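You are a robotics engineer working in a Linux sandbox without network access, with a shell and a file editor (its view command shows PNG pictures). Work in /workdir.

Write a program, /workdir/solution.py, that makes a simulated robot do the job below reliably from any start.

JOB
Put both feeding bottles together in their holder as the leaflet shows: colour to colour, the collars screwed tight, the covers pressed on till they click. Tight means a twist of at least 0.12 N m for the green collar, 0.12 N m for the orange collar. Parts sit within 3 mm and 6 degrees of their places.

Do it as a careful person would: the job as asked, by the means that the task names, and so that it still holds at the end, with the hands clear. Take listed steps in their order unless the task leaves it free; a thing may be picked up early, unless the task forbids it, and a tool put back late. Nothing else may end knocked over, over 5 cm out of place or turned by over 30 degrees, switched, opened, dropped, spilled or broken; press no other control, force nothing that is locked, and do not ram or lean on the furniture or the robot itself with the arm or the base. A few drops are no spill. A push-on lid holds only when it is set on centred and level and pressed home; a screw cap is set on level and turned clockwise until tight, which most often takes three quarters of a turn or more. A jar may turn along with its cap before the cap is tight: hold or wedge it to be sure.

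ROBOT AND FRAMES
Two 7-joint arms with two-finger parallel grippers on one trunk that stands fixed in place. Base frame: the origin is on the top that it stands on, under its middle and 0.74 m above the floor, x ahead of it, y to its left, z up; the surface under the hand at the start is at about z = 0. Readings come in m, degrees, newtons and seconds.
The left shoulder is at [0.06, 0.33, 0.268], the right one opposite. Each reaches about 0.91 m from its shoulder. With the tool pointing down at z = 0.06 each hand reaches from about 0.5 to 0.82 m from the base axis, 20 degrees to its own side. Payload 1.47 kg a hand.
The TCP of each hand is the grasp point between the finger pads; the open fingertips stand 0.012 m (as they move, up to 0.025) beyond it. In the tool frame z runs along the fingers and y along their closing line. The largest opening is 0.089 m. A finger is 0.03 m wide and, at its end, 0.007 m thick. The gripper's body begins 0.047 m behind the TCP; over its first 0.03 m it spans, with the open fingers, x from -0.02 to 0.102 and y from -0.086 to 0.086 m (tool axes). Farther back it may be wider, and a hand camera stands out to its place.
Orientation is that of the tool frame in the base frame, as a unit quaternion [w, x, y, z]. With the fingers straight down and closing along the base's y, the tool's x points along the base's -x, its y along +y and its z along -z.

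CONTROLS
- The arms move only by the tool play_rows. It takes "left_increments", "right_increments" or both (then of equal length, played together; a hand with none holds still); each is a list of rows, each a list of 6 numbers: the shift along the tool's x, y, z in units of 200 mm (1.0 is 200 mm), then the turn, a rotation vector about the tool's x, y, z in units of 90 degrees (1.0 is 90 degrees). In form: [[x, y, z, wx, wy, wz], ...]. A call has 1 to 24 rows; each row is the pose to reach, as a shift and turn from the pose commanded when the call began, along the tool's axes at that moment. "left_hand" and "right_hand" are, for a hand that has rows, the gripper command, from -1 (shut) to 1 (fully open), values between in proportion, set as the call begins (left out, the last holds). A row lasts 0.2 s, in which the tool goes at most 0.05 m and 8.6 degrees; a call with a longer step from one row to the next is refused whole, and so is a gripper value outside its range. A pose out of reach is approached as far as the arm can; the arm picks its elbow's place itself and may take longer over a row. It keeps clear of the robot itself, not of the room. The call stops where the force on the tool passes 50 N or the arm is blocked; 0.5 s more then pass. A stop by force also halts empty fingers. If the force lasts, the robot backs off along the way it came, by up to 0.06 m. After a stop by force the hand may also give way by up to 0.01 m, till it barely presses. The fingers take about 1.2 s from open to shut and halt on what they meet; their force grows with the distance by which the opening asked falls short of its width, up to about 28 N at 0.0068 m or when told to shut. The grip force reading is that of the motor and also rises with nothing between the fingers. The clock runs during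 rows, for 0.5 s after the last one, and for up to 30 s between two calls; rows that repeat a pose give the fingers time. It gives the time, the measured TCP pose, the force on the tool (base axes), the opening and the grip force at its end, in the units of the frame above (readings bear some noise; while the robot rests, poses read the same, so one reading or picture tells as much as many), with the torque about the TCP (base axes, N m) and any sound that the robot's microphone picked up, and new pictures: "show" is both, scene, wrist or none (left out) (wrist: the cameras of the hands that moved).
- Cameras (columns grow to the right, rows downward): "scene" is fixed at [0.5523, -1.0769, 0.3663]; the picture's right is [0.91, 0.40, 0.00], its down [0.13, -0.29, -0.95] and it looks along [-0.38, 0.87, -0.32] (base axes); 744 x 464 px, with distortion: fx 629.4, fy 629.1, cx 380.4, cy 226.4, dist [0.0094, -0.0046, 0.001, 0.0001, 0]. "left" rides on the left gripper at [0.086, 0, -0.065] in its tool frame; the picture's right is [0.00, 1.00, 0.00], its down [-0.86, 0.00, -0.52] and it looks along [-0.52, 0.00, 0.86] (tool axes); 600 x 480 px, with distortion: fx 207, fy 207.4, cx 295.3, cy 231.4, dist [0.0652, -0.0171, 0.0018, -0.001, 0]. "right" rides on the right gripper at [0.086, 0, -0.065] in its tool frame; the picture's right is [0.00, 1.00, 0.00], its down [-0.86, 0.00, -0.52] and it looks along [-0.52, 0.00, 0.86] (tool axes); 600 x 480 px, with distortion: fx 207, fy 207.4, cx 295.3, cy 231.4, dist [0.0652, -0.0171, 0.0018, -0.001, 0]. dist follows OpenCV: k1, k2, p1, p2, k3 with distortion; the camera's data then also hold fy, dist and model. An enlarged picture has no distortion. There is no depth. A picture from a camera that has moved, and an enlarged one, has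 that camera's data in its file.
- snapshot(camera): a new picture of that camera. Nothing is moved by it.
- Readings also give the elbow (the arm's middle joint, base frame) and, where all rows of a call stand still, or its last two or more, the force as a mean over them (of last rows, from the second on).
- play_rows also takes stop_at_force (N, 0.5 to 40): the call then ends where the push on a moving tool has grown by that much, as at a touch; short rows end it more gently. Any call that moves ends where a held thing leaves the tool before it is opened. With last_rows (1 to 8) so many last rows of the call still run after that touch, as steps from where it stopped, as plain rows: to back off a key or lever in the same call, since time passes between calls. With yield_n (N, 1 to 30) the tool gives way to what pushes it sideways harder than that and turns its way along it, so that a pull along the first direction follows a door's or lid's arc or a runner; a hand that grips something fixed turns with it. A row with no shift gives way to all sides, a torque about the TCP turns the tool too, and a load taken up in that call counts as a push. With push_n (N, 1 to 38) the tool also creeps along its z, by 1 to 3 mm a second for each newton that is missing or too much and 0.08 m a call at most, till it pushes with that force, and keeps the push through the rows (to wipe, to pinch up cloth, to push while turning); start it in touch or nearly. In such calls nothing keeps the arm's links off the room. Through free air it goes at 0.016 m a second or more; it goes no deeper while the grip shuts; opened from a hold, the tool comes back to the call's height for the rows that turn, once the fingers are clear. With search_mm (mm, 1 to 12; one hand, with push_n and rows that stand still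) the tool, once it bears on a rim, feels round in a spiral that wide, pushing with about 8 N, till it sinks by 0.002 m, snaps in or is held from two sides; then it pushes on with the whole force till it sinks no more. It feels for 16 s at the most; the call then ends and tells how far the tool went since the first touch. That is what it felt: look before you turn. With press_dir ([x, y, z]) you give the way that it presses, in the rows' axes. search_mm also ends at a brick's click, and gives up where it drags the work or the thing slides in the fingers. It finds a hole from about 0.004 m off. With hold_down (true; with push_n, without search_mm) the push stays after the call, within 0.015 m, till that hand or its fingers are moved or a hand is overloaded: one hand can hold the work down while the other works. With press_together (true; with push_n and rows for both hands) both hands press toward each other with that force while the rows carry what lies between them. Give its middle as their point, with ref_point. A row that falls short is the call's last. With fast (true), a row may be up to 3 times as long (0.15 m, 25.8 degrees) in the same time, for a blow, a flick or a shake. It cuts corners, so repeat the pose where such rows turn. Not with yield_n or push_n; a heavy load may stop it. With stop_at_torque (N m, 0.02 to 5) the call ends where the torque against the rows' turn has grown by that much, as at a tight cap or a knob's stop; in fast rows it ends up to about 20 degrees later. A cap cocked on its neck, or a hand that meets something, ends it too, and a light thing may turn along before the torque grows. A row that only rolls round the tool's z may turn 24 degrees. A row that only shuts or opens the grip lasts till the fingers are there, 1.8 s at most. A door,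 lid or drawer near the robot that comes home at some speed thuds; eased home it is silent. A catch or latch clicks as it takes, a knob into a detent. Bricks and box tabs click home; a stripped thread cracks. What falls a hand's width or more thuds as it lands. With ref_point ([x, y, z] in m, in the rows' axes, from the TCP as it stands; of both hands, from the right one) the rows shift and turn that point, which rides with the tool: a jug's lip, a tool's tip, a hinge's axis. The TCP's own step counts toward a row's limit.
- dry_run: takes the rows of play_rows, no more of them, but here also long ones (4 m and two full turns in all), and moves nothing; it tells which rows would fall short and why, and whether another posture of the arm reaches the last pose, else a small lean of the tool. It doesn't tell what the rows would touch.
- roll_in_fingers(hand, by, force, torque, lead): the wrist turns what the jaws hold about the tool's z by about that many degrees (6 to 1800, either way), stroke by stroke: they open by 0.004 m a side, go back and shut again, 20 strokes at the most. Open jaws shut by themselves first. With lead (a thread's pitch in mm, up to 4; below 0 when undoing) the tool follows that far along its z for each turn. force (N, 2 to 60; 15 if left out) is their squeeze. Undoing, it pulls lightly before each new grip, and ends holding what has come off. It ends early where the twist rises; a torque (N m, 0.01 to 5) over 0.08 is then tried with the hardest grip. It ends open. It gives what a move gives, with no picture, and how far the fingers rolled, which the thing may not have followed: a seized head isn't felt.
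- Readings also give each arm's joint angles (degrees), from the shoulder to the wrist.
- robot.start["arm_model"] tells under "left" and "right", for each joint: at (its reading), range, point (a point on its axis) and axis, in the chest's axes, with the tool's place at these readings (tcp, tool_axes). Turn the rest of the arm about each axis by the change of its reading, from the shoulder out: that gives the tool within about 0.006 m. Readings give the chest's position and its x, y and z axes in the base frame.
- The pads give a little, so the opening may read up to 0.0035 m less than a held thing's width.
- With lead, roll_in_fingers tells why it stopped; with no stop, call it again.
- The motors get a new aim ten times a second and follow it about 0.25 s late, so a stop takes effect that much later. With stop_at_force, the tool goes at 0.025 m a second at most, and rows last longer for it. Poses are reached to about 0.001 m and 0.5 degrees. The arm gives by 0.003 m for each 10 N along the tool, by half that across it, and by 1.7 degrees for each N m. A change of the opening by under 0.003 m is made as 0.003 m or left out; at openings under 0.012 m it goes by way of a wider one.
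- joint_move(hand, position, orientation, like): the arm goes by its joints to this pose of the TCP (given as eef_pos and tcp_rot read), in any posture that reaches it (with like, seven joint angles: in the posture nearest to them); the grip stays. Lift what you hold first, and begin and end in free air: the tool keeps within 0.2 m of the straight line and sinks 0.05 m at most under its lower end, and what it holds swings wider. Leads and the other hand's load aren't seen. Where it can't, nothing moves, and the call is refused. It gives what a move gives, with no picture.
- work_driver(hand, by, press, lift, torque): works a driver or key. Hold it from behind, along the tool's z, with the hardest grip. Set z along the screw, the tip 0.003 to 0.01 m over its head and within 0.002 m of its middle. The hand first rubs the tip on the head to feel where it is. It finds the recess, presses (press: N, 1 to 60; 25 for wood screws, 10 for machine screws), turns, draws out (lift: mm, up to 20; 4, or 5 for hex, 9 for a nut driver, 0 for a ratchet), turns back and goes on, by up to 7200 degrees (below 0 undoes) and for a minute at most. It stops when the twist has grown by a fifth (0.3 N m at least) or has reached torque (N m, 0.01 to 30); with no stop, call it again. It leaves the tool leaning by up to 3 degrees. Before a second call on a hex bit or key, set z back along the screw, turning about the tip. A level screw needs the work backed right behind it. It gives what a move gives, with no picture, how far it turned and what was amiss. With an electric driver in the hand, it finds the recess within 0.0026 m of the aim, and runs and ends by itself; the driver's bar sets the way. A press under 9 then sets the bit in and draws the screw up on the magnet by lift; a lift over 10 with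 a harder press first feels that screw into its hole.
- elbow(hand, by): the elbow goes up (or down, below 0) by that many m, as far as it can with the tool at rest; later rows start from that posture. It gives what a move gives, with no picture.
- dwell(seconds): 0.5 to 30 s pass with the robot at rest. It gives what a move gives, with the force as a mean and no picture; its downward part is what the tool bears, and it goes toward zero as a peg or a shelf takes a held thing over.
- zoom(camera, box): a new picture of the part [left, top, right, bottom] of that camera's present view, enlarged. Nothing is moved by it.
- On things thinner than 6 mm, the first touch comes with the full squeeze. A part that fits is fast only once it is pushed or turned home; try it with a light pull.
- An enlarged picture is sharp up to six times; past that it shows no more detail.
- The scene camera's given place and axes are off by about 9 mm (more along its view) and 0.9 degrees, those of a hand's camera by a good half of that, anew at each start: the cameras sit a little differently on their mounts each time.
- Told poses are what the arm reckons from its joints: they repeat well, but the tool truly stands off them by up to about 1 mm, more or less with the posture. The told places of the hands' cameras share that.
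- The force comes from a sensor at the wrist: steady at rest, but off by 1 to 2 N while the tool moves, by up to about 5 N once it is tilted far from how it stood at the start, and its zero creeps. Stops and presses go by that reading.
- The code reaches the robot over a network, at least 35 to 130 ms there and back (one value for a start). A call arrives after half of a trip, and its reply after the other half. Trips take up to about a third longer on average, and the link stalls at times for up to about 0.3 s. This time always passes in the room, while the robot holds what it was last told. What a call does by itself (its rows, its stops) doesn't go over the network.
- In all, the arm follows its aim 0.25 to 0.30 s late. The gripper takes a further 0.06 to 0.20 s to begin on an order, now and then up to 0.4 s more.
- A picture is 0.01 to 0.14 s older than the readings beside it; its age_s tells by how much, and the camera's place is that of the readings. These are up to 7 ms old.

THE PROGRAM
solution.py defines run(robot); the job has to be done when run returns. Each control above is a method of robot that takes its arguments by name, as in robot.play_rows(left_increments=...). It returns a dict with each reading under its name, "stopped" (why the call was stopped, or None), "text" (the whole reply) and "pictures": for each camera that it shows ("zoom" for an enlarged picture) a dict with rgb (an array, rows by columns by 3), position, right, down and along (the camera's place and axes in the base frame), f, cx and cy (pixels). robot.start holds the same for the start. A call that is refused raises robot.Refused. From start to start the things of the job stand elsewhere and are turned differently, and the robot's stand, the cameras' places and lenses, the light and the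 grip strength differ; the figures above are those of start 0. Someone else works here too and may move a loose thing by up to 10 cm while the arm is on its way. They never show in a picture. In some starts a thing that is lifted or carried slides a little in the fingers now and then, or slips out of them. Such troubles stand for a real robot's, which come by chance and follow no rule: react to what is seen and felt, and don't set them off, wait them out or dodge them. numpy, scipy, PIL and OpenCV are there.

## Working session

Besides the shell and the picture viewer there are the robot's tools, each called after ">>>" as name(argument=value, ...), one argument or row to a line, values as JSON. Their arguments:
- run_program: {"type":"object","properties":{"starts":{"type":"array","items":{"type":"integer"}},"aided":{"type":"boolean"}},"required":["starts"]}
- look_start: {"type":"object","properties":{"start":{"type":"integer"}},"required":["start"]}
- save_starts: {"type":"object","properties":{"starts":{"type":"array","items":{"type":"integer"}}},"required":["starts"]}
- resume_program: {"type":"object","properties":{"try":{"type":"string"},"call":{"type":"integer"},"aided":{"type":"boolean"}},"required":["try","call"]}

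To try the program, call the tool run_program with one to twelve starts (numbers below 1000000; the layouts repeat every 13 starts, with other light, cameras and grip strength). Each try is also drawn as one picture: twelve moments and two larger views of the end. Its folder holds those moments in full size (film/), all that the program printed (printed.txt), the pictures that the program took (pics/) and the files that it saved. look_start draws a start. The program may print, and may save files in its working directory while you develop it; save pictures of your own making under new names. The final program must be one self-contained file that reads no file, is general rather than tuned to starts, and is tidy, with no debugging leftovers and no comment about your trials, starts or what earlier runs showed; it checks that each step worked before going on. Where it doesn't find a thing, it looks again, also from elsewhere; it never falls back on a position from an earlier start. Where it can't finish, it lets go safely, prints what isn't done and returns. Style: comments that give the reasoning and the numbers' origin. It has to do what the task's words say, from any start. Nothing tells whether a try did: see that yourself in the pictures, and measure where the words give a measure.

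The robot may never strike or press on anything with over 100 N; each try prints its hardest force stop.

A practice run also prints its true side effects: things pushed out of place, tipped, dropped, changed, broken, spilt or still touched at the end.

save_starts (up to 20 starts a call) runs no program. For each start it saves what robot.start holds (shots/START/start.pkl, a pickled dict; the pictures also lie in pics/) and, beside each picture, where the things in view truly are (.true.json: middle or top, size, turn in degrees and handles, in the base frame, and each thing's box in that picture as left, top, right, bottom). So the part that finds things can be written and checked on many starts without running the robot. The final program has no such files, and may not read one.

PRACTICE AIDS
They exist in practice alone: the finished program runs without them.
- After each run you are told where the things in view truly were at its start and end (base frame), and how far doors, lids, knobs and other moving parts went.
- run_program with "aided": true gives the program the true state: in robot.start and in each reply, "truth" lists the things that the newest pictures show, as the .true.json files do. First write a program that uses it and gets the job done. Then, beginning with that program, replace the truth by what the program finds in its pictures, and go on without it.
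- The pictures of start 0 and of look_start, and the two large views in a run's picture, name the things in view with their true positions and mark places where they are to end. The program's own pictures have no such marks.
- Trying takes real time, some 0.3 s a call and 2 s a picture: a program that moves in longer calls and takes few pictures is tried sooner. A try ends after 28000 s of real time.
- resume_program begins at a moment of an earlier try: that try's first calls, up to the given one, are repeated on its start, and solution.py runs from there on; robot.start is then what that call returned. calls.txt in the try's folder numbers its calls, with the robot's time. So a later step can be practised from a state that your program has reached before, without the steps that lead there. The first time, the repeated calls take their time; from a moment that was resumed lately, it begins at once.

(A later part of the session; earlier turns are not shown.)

```bash
cd /workdir; cat src/a_geometry.py src/b_vision.py
```

```text
from collections import Counter, namedtuple
from itertools import islice, product

import cv2
import numpy as np
from scipy.optimize import least_squares
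from scipy.spatial.transform import Rotation

MM = 1e-3
UP = np.array([0.0, 0.0, 1.0])


# ---------------------------------------------------------------- geometry
# A pose is a 4 x 4 matrix; lengths are in metres and angles in degrees.

def pose_of(position, rotation=np.eye(3)):
    pose = np.eye(4)
    pose[:3, :3], pose[:3, 3] = rotation, position
    return pose


def turn(axis_times_degrees):
    return Rotation.from_rotvec(axis_times_degrees, degrees=True).as_matrix()


def apply(pose, points):
    return points @ pose[:3, :3].T + pose[:3, 3]


def at_height(position, z):
    return np.array([position[0], position[1], z])


def heading(degrees):
    return np.array([np.cos(np.radians(degrees)), np.sin(np.radians(degrees)), 0.0])


def bearing(vector):
    return np.degrees(np.arctan2(vector[1], vector[0]))


def apart(a, b):
    """Distance on the table's plane."""
    return float(np.hypot(a[0] - b[0], a[1] - b[1]))


def wrap(degrees):
    return (degrees + 180) % 360 - 180


def tilt_of(pose):
    return np.degrees(np.arccos(np.clip(pose[2, 2], -1, 1)))


def ramp(value, low, high):
    return np.clip((value - low) / (high - low), 0, 1)


def unit(vectors):
    return vectors / np.maximum(np.linalg.norm(vectors, axis=-1, keepdims=True), 1e-12)


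def ray_hits_box(eye, points, low, high):
    """Whether the way from the eye to each point leads through an axis-aligned box."""
    way = points - eye
    way = np.where(np.abs(way) < 1e-9, 1e-9, way)
    a, b = (np.asarray(low) - eye) / way, (np.asarray(high) - eye) / way
    enter, leave = np.minimum(a, b).max(-1), np.maximum(a, b).min(-1)
    return (enter < leave) & (enter < 1) & (leave > 0)


def fingertip(opening):
    """How far the fingertips stand beyond the TCP: they swing on 55 mm links, hinged 9 mm off the pad."""
    def drop(w):
        return np.sqrt(0.055 ** 2 - (w / 2 - 0.009) ** 2)
    return 0.012 + drop(opening) - drop(0.089)


class Solid:
    """A round part. Profile and rings are (radius, height) in mm; rings are edges seen inside its outline."""

    def __init__(self, profile, rings=(), above=-1.0):
        self.profile = np.array(profile, float) * MM
        self.rings = np.array(rings, float).reshape(-1, 2) * MM
        self.radius, self.height = self.profile.max(0)
        self.above = above * MM
        self.skin = np.array([r * heading(a) + z * UP for r, z in self.profile for a in range(0, 360, 30)])
        self.shell = np.r_[self.skin, self.surface(np.arange(0, self.height / MM, 4))]      # the same, closer set

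    def radius_at(self, heights):
        return np.interp(heights, self.profile[:, 1], self.profile[:, 0], left=0, right=0)

    def surface(self, heights):
        """Points all round the wall at those heights (mm)."""
        return np.array([self.radius_at(z * MM) * heading(a) + z * MM * UP for z in heights for a in range(0, 360, 15)])

    def upper(self, above):
        """The same part where only what lies above that height (mm) is in sight."""
        return Solid(self.profile / MM, self.rings / MM, above)

    def edges(self, eye):
        """Points on the edges seen from the eye and each edge's direction, all in the part's frame."""
        reach, side = np.hypot(eye[0], eye[1]), np.arctan2(eye[1], eye[0])
        points, directions, outline = [], [], []

        def add(r, z, angle, direction, on_outline):
            points.append(np.c_[r * np.cos(angle), r * np.sin(angle), z + 0 * angle])
            directions.append(direction)
            outline.append(np.full(len(angle), on_outline))

        for circles, on_outline in ((self.profile, True), (self.rings, False)):
            for r, z in circles:
                angle = side + np.linspace(0, 2 * np.pi, int(r / (0.3 * MM)) + 4, endpoint=False)
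                add(r, z, angle, np.c_[-np.sin(angle), np.cos(angle), 0 * angle], on_outline)
        # Along a wall the outline runs where the line of sight grazes it.
        for (r0, z0), (r1, z1) in zip(self.profile, self.profile[1:]):
            count = int((z1 - z0) / (2 * MM))
            if count:
                slope = (r1 - r0) / (z1 - z0)
                cosine = (r0 + slope * (eye[2] - z0)) / max(reach, 1e-6)
                share = (np.arange(count) + 0.5) / count
                for sign in (-1, 1) if abs(cosine) < 1 else ():
                    angle = np.full(count, side + sign * np.arccos(cosine))
                    add(r0 + share * (r1 - r0), z0 + share * (z1 - z0), angle,
                        np.c_[slope * np.cos(angle), slope * np.sin(angle), np.ones(count)], True)
        points, directions, outline = map(np.concatenate, (points, directions, outline))
        # A ring must have none of the part before it, an outline none before or behind it.
        steps = np.geomspace(0.7 * MM, 0.11, 36)
        steps = np.r_[steps, -steps]
        line = points[:, None] + steps[:, None] * unit(eye - points)[:, None]
        inside = np.hypot(line[..., 0], line[..., 1]) < self.radius_at(line[..., 2]) - 0.05 * MM
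        keep = ~inside[:, steps > 0].any(1) & ~(outline & inside.any(1)) & (points[:, 2] > self.above)
        return points[keep], directions[keep]

    def hides(self, eye, points):
        """Whether the part stands between the eye and the points, all in the part's frame."""
        heights = np.linspace(0, self.height, int(self.height / (3 * MM)))
        way = points - eye
        share = (heights - eye[2]) / np.where(np.abs(way[:, 2:]) < 1e-9, 1e-9, way[:, 2:])
        off = np.hypot(eye[0] + share * way[:, :1], eye[1] + share * way[:, 1:2])
        return ((off < self.radius_at(heights) + 1.5 * MM) & (share > 0) & (share < 1)).any(1)


# The parts' sizes, measured in enlarged pictures.
BOTTLE = Solid([(23, 0), (26.1, 3.8), (26.1, 82.2), (18, 96.2), (18, 112.2)],
               rings=[(18, 112.2), (15.3, 112.2), (26.2, 7.9), (26.2, 17.4), (26.2, 74.2), (26.2, 81.9)])
VENT = Solid([(4, 0), (4, 62), (13.7, 80), (13.7, 87.9), (17.5, 88), (17.5, 91.1), (9, 91.2), (9, 99.5), (7.5, 101.1)],
             rings=[(2.9, 101.1), (7.5, 101.1), (17.5, 91.1)])
TEAT = Solid([(17.5, 0), (17.5, 2.6), (13.3, 2.7), (13.3, 13.3), (10.9, 19.5), (5.4, 25.4), (5, 31), (6.2, 36.1),
              (3.7, 41.1)], rings=[(17.5, 2.6)])
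COLLAR = Solid([(23.3, 0), (23.3, 15.5), (20.9, 16.1), (20.9, 21.7)], rings=[(14.1, 21.7), (19.5, 0)])
COVER = Solid([(24.7, 0), (24.6, 10.5), (21, 34.3), (14, 45.7)], rings=[(14, 45.7)])
SOCKET = Solid([(32.6, 0), (32.6, 34.2)], rings=[(32.6, 34.2), (28.8, 34.2)], above=30)


# ---------------------------------------------------------------- pictures

# The hand camera's place in the tool frame, as the data sheet gives it.
MOUNT = pose_of([0.086, 0, -0.0642],
                Rotation.from_matrix(np.array([[0, 1, 0], [-0.856, 0, -0.517], [-0.517, 0, 0.856]]).T).as_matrix())


class View:
    """A picture of the hand camera. `error` is how the camera truly sits against its told place."""

    def __init__(self, picture, error, opening):
        self.rgb = np.asarray(picture["rgb"], np.float32)
        self.focal = np.array([picture["f"], picture.get("fy", picture["f"])])
        self.centre = np.array([picture["cx"], picture["cy"]])
        self.dist = picture.get("dist")
        axes = np.c_[picture["right"], picture["down"], picture["along"]]
        self.told = pose_of(picture["position"], Rotation.from_matrix(axes).as_matrix())
        self.tool = self.told @ np.linalg.inv(MOUNT)
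        self.error, self.opening = error, opening
        self.load = None        # a held part that is in the way: its Solid, and the room's pose in its frame
        self.gradients = {}

    @property
    def camera(self):
        return self.told @ self.error

    def project(self, points):
        local = apply(np.linalg.inv(self.camera), points)
        xy = local[..., :2] / np.maximum(local[..., 2:], 1e-3)
        if self.dist is not None:
            k1, k2, p1, p2, _ = self.dist
            x, y = xy[..., 0], xy[..., 1]
            r2 = x * x + y * y
            # The lens model holds only inside the picture; past its corners it would fold back.
            scale = 1 + k1 * np.minimum(r2, 3.5) + k2 * np.minimum(r2, 3.5) ** 2
            xy = np.stack([x * scale + 2 * p1 * x * y + p2 * (r2 + 2 * x * x),
                           y * scale + 2 * p2 * x * y + p1 * (r2 + 2 * y * y)], -1)
        return xy * self.focal + self.centre

    def pixels_per_metre(self, point):
        return self.focal[0] / max(apply(np.linalg.inv(self.camera), point)[2], 0.03)

    def sees(self, points):
        """Whether the points lie in the picture and not behind the fingers, the gripper's body or its load."""
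        pixel = self.project(points)
        seen = ((pixel > 2) & (pixel < np.array(self.rgb.shape[1::-1]) - 3)).all(-1)
        to_tool = np.linalg.inv(self.tool)
        eye, local = apply(to_tool, self.camera[:3, 3]), apply(to_tool, points)
        pad, tip = self.opening / 2 - 0.8 * MM, fingertip(self.opening) + 1 * MM
        for side in ([1, 1, 1], [1, -1, 1]):
            for low, high in (([-0.0155, pad, -0.03], [0.0155, pad + 0.009, tip]),
                              ([-0.0155, pad, -0.03], [0.0155, pad + 0.016, tip - 0.016]),
                              ([-0.02, pad, -0.1], [0.02, pad + 0.045, tip - 0.04]),
                              ([-0.04, 0, -0.2], [0.04, 0.06, -0.06])):
                seen &= ~ray_hits_box(eye * side, local * side, low, high)
        if self.load is not None:
            solid, to_part = self.load
            seen[seen] = ~solid.hides(apply(to_part, self.camera[:3, 3]), apply(to_part, points[seen]))
        return seen

    def gradient(self, blur):
        """Colour gradients along columns and rows. The root evens out bright and dim light."""
        blur = 0.8 * 1.35 ** round(np.log(max(blur / 0.8, 1)) / np.log(1.35))      # few sizes, to save memory
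        if blur not in self.gradients:
            self.gradients = dict(list(self.gradients.items())[-1:])
            smooth = cv2.GaussianBlur(np.sqrt(self.rgb / self.rgb.mean()), (0, 0), blur)
            self.gradients[blur] = [cv2.Sobel(smooth, cv2.CV_32F, *order) * blur / 8 for order in ((1, 0), (0, 1))]
        return self.gradients[blur]

    def contrast(self, pixels, normals, blur):
        """Edge strength at the pixels, across the given normals."""
        by_column, by_row = (sample(image, pixels) for image in self.gradient(blur))
        return np.linalg.norm(by_column * normals[..., :1] + by_row * normals[..., 1:], axis=-1)


def sample(image, pixels):
    return cv2.remap(image, pixels.astype(np.float32), None, cv2.INTER_LINEAR)


EDGE = 0.02     # contrast of a faint but real edge; grain stays under half of it


def seen_edges(view, solid, pose, hidden=None):
    """The part's edge points that the view shows (part's frame), with their pixels and picture normals."""
    points, directions = solid.edges(apply(np.linalg.inv(pose), view.camera[:3, 3]))
    seen = view.sees(apply(pose, points))
    if hidden is not None:
        seen &= ~hidden(view.camera[:3, 3], apply(pose, points))
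    points, directions = points[seen], directions[seen]
    pixels = view.project(apply(pose, points))
    along = unit(view.project(apply(pose, points + 0.2 * MM * directions)) - pixels)
    return points, pixels, along[:, ::-1] * [1, -1]


def match_edges(view, solid, pose, reach, hidden=None):
    """For each edge point the pixel of the nearest clear edge within reach, and a weight for it."""
    points, pixels, normals = seen_edges(view, solid, pose, hidden)
    if not len(points):
        return points, pixels, normals, np.zeros(0)
    span = max(reach * view.pixels_per_metre(pose[:3, 3]), 2.0)
    steps = np.linspace(-span, span, 25)
    strength = view.contrast(pixels[:, None] + steps[:, None] * normals[:, None], normals[:, None], span / 5)
    left, middle, right = strength[:, :-2], strength[:, 1:-1], strength[:, 2:]
    merit = (middle >= left) * (middle > right) * np.sqrt(middle) * np.exp(-(steps[1:-1] / span) ** 2)
    best = np.arange(len(points)), merit.argmax(1)
    left, middle, right = left[best], middle[best], right[best]
    between = 0.5 * (right - left) / np.maximum(2 * middle - left - right, 1e-9)
    offset = steps[1:-1][best[1]] + np.clip(between, -0.5, 0.5) * (steps[1] - steps[0])
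    return points, pixels + offset[:, None] * normals, normals, (merit[best] > 0) * ramp(middle, EDGE / 4, EDGE)


def edge_score(views, solid, pose, shifts=np.zeros((1, 3)), blur=0.4 * MM, hidden=None, most=1000):
    """How well the part's edges lie on the pictures' edges, for each shift of the part."""
    total, count = np.zeros(len(shifts)), 0
    for view in views:
        points, _, normals = seen_edges(view, solid, pose, hidden)
        points, normals = (values[::len(points) // most + 1] for values in (points, normals))
        if len(points):
            pixels = view.project(apply(pose, points) + shifts[:, None])
            scale = blur * view.pixels_per_metre(pose[:3, 3])
            across = view.contrast(pixels, normals, scale)
            along = view.contrast(pixels, normals[:, ::-1] * [1, -1], scale)
            # Contrast along an edge speaks against it, so clutter earns nothing.
            total += ((across - along) / (across + along + EDGE)).sum(1)
            count += len(points)
    return total / max(count, 30)


def fit_edges(views, solid, pose, spread, hidden=None, reaches=(3, 2, 1.2, 0.8)):
    """The pose near the given one at which the edges fit best.

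    spread: how far the part may be off, along (m) and about (degrees) the x, y, z of its present frame.
    """
    spread, start, change = np.array(spread, float), pose, np.zeros(6)

    def moved(by):
        return start @ pose_of(by[:3] * spread[:3], turn(by[3:] * spread[3:]))

    for reach in np.array(reaches) * MM:
        matches = [(view, view.pixels_per_metre(pose[:3, 3]), *match_edges(view, solid, pose, reach, hidden))
                   for view in views]

        def misfit(by):
            parts = [by * 0.3]
            for view, scale, points, pixels, normals, weights in matches:
                off = ((view.project(apply(moved(by), points)) - pixels) * normals).sum(1)
                parts.append(weights * off / max(0.3 * reach * scale, 0.5))
            return np.concatenate(parts)

        change = least_squares(misfit, change, loss="cauchy", x_scale=1.0, max_nfev=8).x
        pose = moved(change)
    return pose


def fit_standing(views, solid, position, reach, hidden=None):
    """Where an upright part of known height stands within reach of the position, and its edge score."""
    step = max(reach / 10, 1 * MM)
    line = np.arange(-reach, reach + step / 2, step)
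    shifts = np.array([(x, y, 0) for x in line for y in line if np.hypot(x, y) <= reach])
    pose = pose_of(position)
    pose[:3, 3] += shifts[edge_score(views, solid, pose, shifts, 0.6 * step, hidden).argmax()]
    pose = fit_edges(views, solid, pose, [0.005, 0.005, 0, 0, 0, 0], hidden)
    return pose[:3, 3], edge_score(views, solid, pose, hidden=hidden)[0]


def fit_any_pose(views, kind, point, is_coloured, hidden=None):
    """The pose and edge score of a part that may lie any way, with one of its anchors near the point."""
    solid, line = kind.solid, np.arange(-0.036, 0.0361, 0.003)
    ball = np.array([(x, y, z) for x in line for y in line for z in line if np.linalg.norm((x, y, z)) < 0.0165])
    disc = np.array([(x, y, 0) for x in line for y in line if np.hypot(x, y) < 0.037])
    tries = []
    # Most parts come to rest flat on the table, and then their height is known.
    resting = [(tilt, True) for tilt in (0, kind.lying, 180) if point[2] < solid.height + 0.02]
    for tilt, rests in resting + [(tilt, False) for tilt in range(0, 181, 15)]:
        for side in np.linspace(0, 360, max(round(24 * (1 + rests) * np.sin(np.radians(tilt))), 1), endpoint=False):
            for anchor in kind.anchors:
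                pose = pose_of(point, turn(side * UP) @ turn([0, tilt, 0])) @ pose_of(-anchor * UP)
                lowest = apply(pose, solid.skin)[:, 2].min()
                shifts = disc - lowest * UP if rests else ball[ball[:, 2] + lowest > -0.006]
                if len(shifts):
                    scores = edge_score(views, solid, pose, shifts, 2 * MM, hidden, most=50)
                    group = (rests, np.searchsorted([1, 50, 130], tilt))
                    tries.append((scores.max(), group, pose_of(shifts[scores.argmax()]) @ pose))
    tries.sort(key=lambda item: -item[0])
    # Standing, lying and upside down can look much alike, so the best of each group get a closer fit.
    best = None, 0
    for group in sorted({item[1] for item in tries}):
        starts = (pose for _, its_group, pose in tries if its_group == group and is_coloured(pose))
        for pose in islice(starts, 4 if group[1] == 2 else 2):
            pose = fit_edges(views, solid, pose, [0.01, 0.01, 0.01, 15, 15, 0], hidden, (6, 4, 3, 2, 1.2, 0.8))
            score = edge_score(views, solid, pose, hidden=hidden)[0]
            if score > best[1] and apply(pose, solid.skin)[:, 2].min() > -0.007 and is_coloured(pose):
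                best = pose, score
    return best


class Outline:
    """The edges of a gripped part just as one picture shows them, squashed or not; stands in for its Solid."""

    def __init__(self, view, solid, pose):
        points, pixels, normals, weights = match_edges(view, solid, pose, 2 * MM)
        picture_axes = (pose[:3, :3].T @ view.camera[:3, :2]).T
        depth = apply(np.linalg.inv(view.camera) @ pose, points)[:, 2:]
        points = points + (pixels - view.project(apply(pose, points))) * depth / view.focal @ picture_axes
        self.points = points[weights > 0.7]
        self.directions = (normals[:, ::-1] * [-1, 1] @ picture_axes)[weights > 0.7]

    def edges(self, eye):
        return self.points, self.directions
```

```bash
cd /workdir; cat src/c_search.py src/d_arm.py
```

```text
# ---------------------------------------------------------------- finding things on the table

BASE = np.array([0.06, -0.33, 0.0])     # the right arm's foot
MAST = np.zeros(3)
CELL = 4 * MM
GRID = np.stack(np.meshgrid(np.arange(-0.2, 0.76, CELL), np.arange(-0.8, 0.36, CELL), indexing="ij"), -1)
LEAFLET_WIDTH, LEAFLET_DEPTH, LEAFLET_HEIGHT = 0.42, 0.193, 0.265
SOCKET_PITCH = 0.11


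def near_the_arm():
    """The cells within the arm's reach that the robot itself does not stand on."""
    from_base = np.linalg.norm(GRID - BASE[:2], axis=-1)
    return (from_base > 0.065) & (from_base < 0.7) & (np.linalg.norm(GRID - MAST[:2], axis=-1) > 0.06)


def table_colour(views):
    """The table fills most of the ground round the arm, so the median there is its colour."""
    ground = np.array([BASE + r * heading(a) for r in np.arange(0.1, 0.45, 0.02) for a in range(-30, 100, 3)])
    pixels = np.concatenate([sample(v.rgb, v.project(ground)[None])[0][v.sees(ground)] for v in views])
    for _ in range(3):
        colour = np.median(pixels, axis=0)
        off = np.ptp(np.log((pixels + 4) / (colour + 4)), axis=1)
        pixels = pixels[off <= np.percentile(off, 75)]
    return colour


def colour_maps(view, table):
    """For each colour how surely each pixel has it. Ratios to the table's colour cancel light and cast."""
    ratio = np.log((cv2.GaussianBlur(view.rgb, (0, 0), 0.7) + 4) / (table + 4)).astype(np.float32)
    light = ratio[..., 1]
    # White things are 0.16 redder and 0.14 less blue than the table.
    red, blue = ratio[..., 0] - light - 0.16, ratio[..., 2] - light + 0.14
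    burnt_out = ramp(view.rgb.min(-1), 225, 245)
    grey = np.maximum(ramp(np.hypot(red, blue), 0.15, 0.08), burnt_out)
    maps = {"green": ramp(np.minimum(-red, -blue), 0.02, 0.12),
            "orange": ramp(red - blue, 0.12, 0.3) * ramp(red, -0.08, 0.0),
            "blue": ramp(blue - red + 0.3 * np.minimum(light, 0.4), 0.42, 0.52),
            "grey": grey * ramp(light, -0.7, -0.4),
            "white": grey * ramp(light, -0.15, 0.15),
            "dark": ramp(light, -0.3, -0.7),
            "table": ramp(np.hypot(red + 0.16, blue - 0.14), 0.14, 0.09) * ramp(light, -0.9, -0.6)}
    return {name: values.astype(np.float32) for name, values in maps.items()}


# What a part looks like from above: (colour, height, inner and outer radius in mm, share that is enough).
# A share of 0 means that the colour must be absent there.
def collar_marks(colour):
    return [(colour, 20, 15, 22, 0.8), ("dark", 22, 0, 10, 0.8), (colour, 11, 32, 38, 0)]


def cover_marks(colour):
    return [(colour, 42, 0, 12, 1), (colour, 15, 0, 22, 1), (colour, 20, 38, 44, 0)]


BOTTLE_MARKS = [("grey", 108, 0, 18, 0.8), ("grey", 45, 0, 24, 0.7), ("grey", 80, 40, 46, 0)]
TEAT_MARKS = [("orange", 3, 0, 15, 0.9), ("orange", 28, 0, 5, 0.9), ("orange", 10, 24, 30, 0)]
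VENT_MARKS = [("blue", 91, 0, 16, 0.9), ("blue", 91, 24, 30, 0)]
SOCKET_MARKS = [("dark", 30, 0, 22, 0.6), ("grey", 34, 27, 33, 0.8), ("dark", 34, 28, 36, 0)]


def covered(view, shapes):
    """Which pixels lie within the outline of one of the shapes, each a set of points."""
    mask = np.zeros(view.rgb.shape[:2], np.uint8)
    for points in shapes:
        cv2.fillConvexPoly(mask, cv2.convexHull(view.project(points).clip(-5000, 5000).astype(np.int32)), 1)
    return cv2.dilate(mask, np.ones((3, 3), np.uint8)) > 0


def cell_of(points):
    index = np.round((points[..., :2] - GRID[0, 0]) / CELL).astype(int).clip(0, np.array(GRID.shape[:2]) - 1)
    return index[..., 0], index[..., 1]


class Survey:
    """A few wide pictures, laid out on a grid over the table."""

    def __init__(self, views, table, hidden=None):
        self.views, self.table, self.hidden = views, table, hidden
        self.colours = [colour_maps(view, table) for view in views]
        self.layers = {}

    def layer(self, index, height):
        """Pixels of the grid lifted to that height (mm), and where the view sees it from near enough."""
        view = self.views[index]
        if (index, height) not in self.layers:
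            if len(self.layers) > 30:
                self.layers.clear()
            points = np.dstack([GRID, np.full(GRID.shape[:2], height * MM)])
            coarse, eye = points[1::3, 1::3], view.camera[:3, 3]
            seen = view.sees(coarse) & (np.linalg.norm(coarse - eye, axis=-1) < 0.6)
            if self.hidden is not None:
                seen &= ~self.hidden(eye, coarse)
            seen = cv2.resize(seen.astype(np.float32), GRID.shape[1::-1], interpolation=cv2.INTER_NEAREST)
            self.layers[index, height] = view.project(points).astype(np.float32), seen
        return self.layers[index, height]

    def share(self, index, colour_map, height, inner, outer):
        """How much of a ring round each cell has the colour in that view. Lengths are in mm."""
        pixels, seen = self.layer(index, round(height))
        line = np.arange(-15, 16) * CELL / MM
        radius = np.hypot(line, line[:, None])
        ring = ((radius >= inner) & (radius <= outer)).astype(np.float32)
        return cv2.filter2D(sample(colour_map, pixels) * seen, -1, ring / ring.sum()).clip(0, 1)

    def likeness(self, marks, foot):
        """For each cell, how much a part with these marks seems to stand there."""
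        scores = []
        for index, colours in enumerate(self.colours):
            score = 1.0
            for colour, height, inner, outer, enough in marks:
                share = self.share(index, colours[colour], height + foot / MM, inner, outer)
                score = score * (np.minimum(share / enough, 1) if enough else 1 - share)
            scores.append(score)
        # The two best views count: in the others the part may be hidden.
        return np.sort(scores, axis=0)[-2:].mean(0)

    def nearest_views(self, point):
        near = sorted(self.views, key=lambda view: apart(view.camera[:3, 3], point))
        return [view for view in near if view.sees(point[None])[0]][:2]

    def candidates(self, solid, marks, foot, allowed, count=4):
        """The likeliest places of a part as (merit, position), checked against its outline."""
        score = self.likeness(marks, foot) * allowed
        found = []
        for _ in range(count):
            cell = np.unravel_index(score.argmax(), score.shape)
            if score[cell] < 0.12:
                break
            near = self.nearest_views(at_height(GRID[cell], foot + solid.height))
            position, edges = fit_standing(near, solid, at_height(GRID[cell], foot), 0.008, self.hidden)
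            found.append((score[cell] * max(edges, 0), position))
            score = score * (np.linalg.norm(GRID - GRID[cell], axis=-1) > 0.03)
        return sorted(found, key=lambda item: -item[0])

    def table_top(self):
        """The cells that lie well inside the table's edges."""
        cells = np.argwhere(self.likeness([("table", 0, 0, 16, 1)], 0) > 0.9)
        top = cv2.fillConvexPoly(np.zeros(GRID.shape[:2], np.uint8), cv2.convexHull(cells[:, ::-1].astype(np.int32)), 1)
        return np.pad(top[1:-1, 1:-1], 1) > 0

    def patches(self, maps, count=4):
        """Points in space where two views agree on a patch; `maps` tell for each view which pixels count."""
        heights, scores = range(10, 170, 10), []
        for height in heights:
            shares = [self.share(index, colour_map, height, 0, 14) for index, colour_map in enumerate(maps)]
            # Low places come first: that is where things come to rest.
            scores.append(np.sqrt(np.sort(shares, axis=0)[-2:].prod(0)) * (1 - height / 600))
        scores, found = np.array(scores) * near_the_arm(), []
        while len(found) < count and scores.max() > 0.08:
            level, *cell = np.unravel_index(scores.argmax(), scores.shape)
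            found.append(at_height(GRID[tuple(cell)], heights[level] * MM))
            scores *= np.linalg.norm(GRID - GRID[tuple(cell)], axis=-1) > 0.035
        return found

    def greenness(self, position):
        """How much more green than orange shows on the two bands of a bottle that stands there."""
        bands = position + np.array([0.026 * heading(a) + z * UP for a in range(0, 360, 15) for z in (0.012, 0.0775)])
        return sum(sample(colours["green"] - colours["orange"], view.project(bands)[None])[0][view.sees(bands)].sum()
                   for view, colours in zip(self.views, self.colours))

    def leaflet(self):
        """The middle of the leaflet's lower edge, with y pointing away behind it: white meets the table there."""
        layers = [self.layer(index, 4) for index in range(len(self.views))]
        white = sum(sample(colours["white"], pixels) * seen for colours, (pixels, seen) in zip(self.colours, layers))
        white = white / np.maximum(sum(seen for _, seen in layers), 1)
        line = np.arange(-64, 65) * CELL
        best = -1, None
        for angle in np.arange(-120, 30, 1.5):
            along = np.abs(line[:, None] * heading(angle)[0] + line * heading(angle)[1]) - LEAFLET_WIDTH / 2
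            behind = line[:, None] * heading(angle + 90)[0] + line * heading(angle + 90)[1]
            strip = ramp(np.abs(behind), 0, CELL) * ramp(np.abs(behind), 0.018, 0.014) * (along < 0.04)
            kernel = strip * np.where((behind > 0) & (along < 0), 1, -1)
            score = cv2.filter2D(white, -1, (kernel / strip.sum()).astype(np.float32))
            cell = np.unravel_index(score.argmax(), score.shape)
            if score[cell] > best[0]:
                best = score[cell], pose_of(at_height(GRID[cell], 0), turn(angle * UP))
        return best[1]


def leaflet_hides(leaflet, eye, points):
    slope = np.degrees(np.arctan2(LEAFLET_HEIGHT, LEAFLET_DEPTH))
    to_board = np.linalg.inv(leaflet @ pose_of(np.zeros(3), turn([slope, 0, 0])))
    return ray_hits_box(apply(to_board, eye), apply(to_board, points), [-LEAFLET_WIDTH / 2, 0.005, -0.01],
                        [LEAFLET_WIDTH / 2, np.hypot(LEAFLET_HEIGHT, LEAFLET_DEPTH), 0])


def calibrate(views, solid, position):
    """How the camera truly sits, from pictures of one part taken all round it, and each one's edge score then."""
    poses = [pose_of(fit_standing([view], solid, position, 0.022)[0]) for view in views]
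    found = np.zeros(8)
    for _ in range(2):
        poses = [fit_edges([view], solid, pose, [0.01, 0.01, 0.01, 0, 0, 0]) for view, pose in zip(views, poses)]
        matches = [match_edges(view, solid, pose, 0.8 * MM) for view, pose in zip(views, poses)]

        def misfit(guess):
            # The data sheet's tolerances (5 mm, half a degree) hold what the pictures leave open.
            place, parts = position + at_height(guess[6:] * MM, 0), [guess[:3] / 20, guess[3:6] / 2]
            for view, (points, pixels, normals, weights) in zip(views, matches):
                view.error = pose_of(guess[:3] * MM, turn(guess[3:6]))
                off = ((view.project(place + points) - pixels) * normals).sum(1)
                parts.append(weights * off / view.pixels_per_metre(place) / (5 * MM))
            return np.concatenate(parts)

        found = least_squares(misfit, found, loss="soft_l1", f_scale=0.1).x
        misfit(found)
        poses = [pose_of(position + at_height(found[6:] * MM, 0))] * len(views)
    return views[0].error, [edge_score([view], solid, poses[0])[0] for view in views]


# ---------------------------------------------------------------- the arm

OPEN = 0.089
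SHOULDER = BASE + 0.268 * UP
DOWN = np.diag([1.0, -1.0, -1.0])       # fingers down, the camera's side toward x


class Trouble(Exception):
    """A step did not work out; it may be tried again."""


class Dropped(Trouble):
    """The part is no longer in the hand."""


def hand_at(position, yaw, hold):
    """The tool's pose when a frame in which it has the pose `hold` stands upright at that position."""
    return pose_of(position, turn(yaw * UP)) @ hold


def raised(pose, by):
    return pose_of(by * UP) @ pose


def at_least(pose, height):
    return raised(pose, max(height - pose[2, 3], 0))


def difference(a, b):
    """The shift and the rotation vector (degrees) from pose a to pose b, along a's axes."""
    step = np.linalg.inv(a) @ b
    return step[:3, 3], Rotation.from_matrix(step[:3, :3]).as_rotvec(degrees=True)


def in_steps(start, poses, length, swing):
    """The straight way through the poses, cut into steps of at most that length and swing."""
    steps = []
    for pose in poses:
        shift, rotation = difference(start, pose)
        count = int(max(np.linalg.norm(shift) / length, np.linalg.norm(rotation) / swing)) + 1
        steps += [start @ pose_of(shift * i / count, turn(rotation * i / count)) for i in range(1, count + 1)]
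        start = pose
    return steps


def arc(start, goal):
    """Poses on a way round the arm's foot, the wrist turning the way that keeps its last joint in range."""
    def polar(pose):
        out, yaw = pose[:3, 3] - BASE, bearing(pose[:3, 0])
        values = [np.hypot(out[0], out[1]), wrap(bearing(out) - 45) + 45, out[2], wrap(yaw - bearing(out))]
        return np.r_[values, Rotation.from_matrix(turn(-yaw * UP) @ pose[:3, :3] @ DOWN).as_rotvec(degrees=True)]

    a, b, mast = polar(start), polar(goal), bearing(MAST - BASE)
    swing = abs(b[1] - a[1]) + abs(b[3] - a[3])
    poses = []
    for share in np.linspace(0, 1, min(int(swing / 15) + 2, 14))[1:]:
        radius, side, z, twist, *lean = a + share * (b - a)
        # Nearer than 0.2 m to its foot the arm cannot turn the hand freely, so the way bulges outward.
        radius += max(0.2 - radius, 0) * min(3 * share, 3 - 3 * share, 1) * min(swing / 60, 1)
        # Farther out than that, the camera would not get past the mast.
        if share < 1 and min(a[1], b[1]) < mast < max(a[1], b[1]):
            radius = min(radius, 0.2 + 0.006 * max(abs(side - mast) - 15, 0))
        pose = pose_of(BASE + radius * heading(side) + z * UP, turn((side + twist) * UP) @ turn(lean) @ DOWN)
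        while share < 1 and elbow_room(pose) < 0.025:
            pose = pose_of(0.005 * heading(side)) @ pose
        poses.append(pose)
    return poses


class Arm:
    """The right arm, which does all the work, and its camera."""

    def __init__(self, robot):
        self.robot, self.state = robot, robot.start
        self.lens = robot.start["pictures"]["right"]
        self.camera_error = np.eye(4)
        self.clicks = 0         # how many the microphone has picked up

    def call(self, control, **arguments):
        try:
            reply = getattr(self.robot, control)(**arguments)
        except self.robot.Refused as refusal:
            raise Trouble(f"{control} was refused: {refusal}") from None
        if "right_eef_pos" in reply:
            self.state = reply
        self.clicks += any(word in str(reply.get("heard")) for word in ("snap", "click"))
        if "left the tool" in (reply.get("stopped") or ""):
            raise Dropped("the part slipped out of the fingers")
        return reply

    def pose(self, hand="right"):
        w, x, y, z = self.state[hand + "_tcp_rot"]
        return pose_of(self.state[hand + "_eef_pos"], Rotation.from_quat([x, y, z, w]).as_matrix())

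    @property
    def opening(self):
        return self.state["right_width"]

    def rows(self, poses, hand="right"):
        steps = (difference(self.pose(hand), pose) for pose in poses)
        return [np.r_[shift / 0.2, rotation / 90].tolist() for shift, rotation in steps]

    def reaches(self, poses):
        # A dry run takes 24 rows; the first ones, high up in the air, are thinned out if need be.
        while len(poses) > 24:
            poses = poses[1:8:2] + poses[8:]
        try:
            return "fall short" not in self.call("dry_run", right_increments=self.rows(poses))["text"]
        except Trouble:
            return False

    def play(self, poses, length=0.045, swing=8.0, **options):
        """Moves through the poses until something stops the arm; returns the last reply."""
        steps = in_steps(self.pose(), poses, length, swing)
        if options.get("fast"):
            steps.append(steps[-1])
        while True:
            reply = self.call("play_rows", right_increments=self.rows(steps[:22]), **options)
            steps = steps[22:]
            if reply["stopped"] or not steps:
                return reply
            steps = in_steps(self.pose(), steps[:1], length, swing) + steps[1:]

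    def move(self, poses, opening=None, **options):
        """A move through free air, which has to arrive."""
        if opening is not None:
            options["right_hand"] = 2 * opening / OPEN - 1
        if options.get("fast"):
            options.update(length=0.07, swing=16.0)
        reply = self.play(poses, **options)
        shift, rotation = difference(self.pose(), poses[-1])
        if reply["stopped"] or np.linalg.norm(shift) > 0.008 or np.linalg.norm(rotation) > 3:
            raise Trouble(f"the arm did not arrive ({reply['stopped'] or 'out of reach'})")

    def lift(self, by):
        self.play([raised(self.pose(), by)], length=0.025)

    def push_down(self, force, poses=None, **options):
        """Presses straight down with that force, standing still or moving through the poses."""
        rows = [[0] * 6] * 12 if poses is None else self.rows(poses)
        return self.call("play_rows", right_increments=rows, push_n=force, press_dir=(-self.pose()[2, :3]).tolist(),
                         **options)

    def grip(self, opening):
        """Gives the order until the fingers are there or have closed on something: now and then they begin late."""
        for _ in range(4):
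            try:
                self.call("play_rows", right_increments=[[0] * 6], right_hand=2 * opening / OPEN - 1)
            except Dropped:
                continue    # a soft part that gives way under the pads stops the call just like one that slips out
            if abs(self.opening - opening) < 0.004 or self.holds() and self.opening > opening:
                return

    def holds(self):
        """Whether something is between the pads. At rest the motor is idle, unless they are shut on each other."""
        return self.state["right_grip_force"] > 1 and self.opening > 0.003

    def look(self):
        return View(self.call("snapshot", camera="right")["pictures"]["right"], self.camera_error, self.opening)

    def look_closely(self, point, size):
        """An enlarged picture that shows a ball of that diameter round the point."""
        camera = self.pose() @ MOUNT
        wide = View(dict(self.lens, position=camera[:3, 3], right=camera[:3, 0], down=camera[:3, 1],
                         along=camera[:3, 2]), self.camera_error, self.opening)
        whole = np.array(wide.rgb.shape[1::-1])
        half = whole / 2 * np.clip(size * wide.pixels_per_metre(point) / whole[1], 1 / 6, 1)
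        middle = np.clip(wide.project(point), half, whole - half)
        reply = self.call("zoom", camera="right", box=[int(v) for v in np.r_[middle - half, middle + half]])
        return View(reply["pictures"]["zoom"], self.camera_error, self.opening)


def hand_points(opening):
    """Points on the hand's skin in the tool frame, from the data sheet and from side views of it."""
    pad, tip = opening / 2, fingertip(opening)
    finger = [(pad, tip), (pad + 0.007, tip), (pad + 0.011, tip - 0.015), (pad + 0.015, tip - 0.03),
              (pad + 0.024, tip - 0.045), (pad + 0.042, tip - 0.06), (pad + 0.042, tip - 0.085)]
    points = [(x, side * y, z) for y, z in finger for x in (-0.015, 0, 0.015) for side in (-1, 1)]
    slices = [(-0.022, 0.022, 0.05, -0.047), (-0.032, 0.032, 0.052, -0.08),         # body
              (-0.04, 0.04, 0.052, -0.12), (-0.045, 0.045, 0.045, -0.17), (-0.06, 0.06, 0.06, -0.23),
              (0.07, 0.09, 0.018, -0.047), (0.065, 0.102, 0.018, -0.058),           # camera and its stick
              (0.04, 0.102, 0.018, -0.082),
              (-0.065, -0.035, 0.02, -0.07), (-0.065, -0.035, 0.02, -0.12)]         # box at the back
    for back, front, half, z in slices:
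        points += [(x, y, z) for x in np.linspace(back, front, 4) for y in np.linspace(-half, half, int(half / 0.008) + 1)]
    return np.array(points)


def wrist_centre(pose):
    """Where the fifth and sixth joints meet: 0.247 m behind the TCP and 76 mm off its axis, toward the arm's foot."""
    along, middle = pose[:3, 2], apply(pose, -0.247 * UP)
    inward = unit(at_height(BASE - middle, 0))
    return middle + 0.076 * unit(inward - (inward @ along) * along)


def elbow_room(pose):
    """How far the wrist is from the 0.134 m off the shoulder at which the elbow is at its end."""
    return np.linalg.norm(wrist_centre(pose) - SHOULDER) - 0.134


def is_cramped(pose):
    """Nearer in than this, the arm swings its elbow aside and moves are apt to stick."""
    return elbow_room(pose) < 0.009
```

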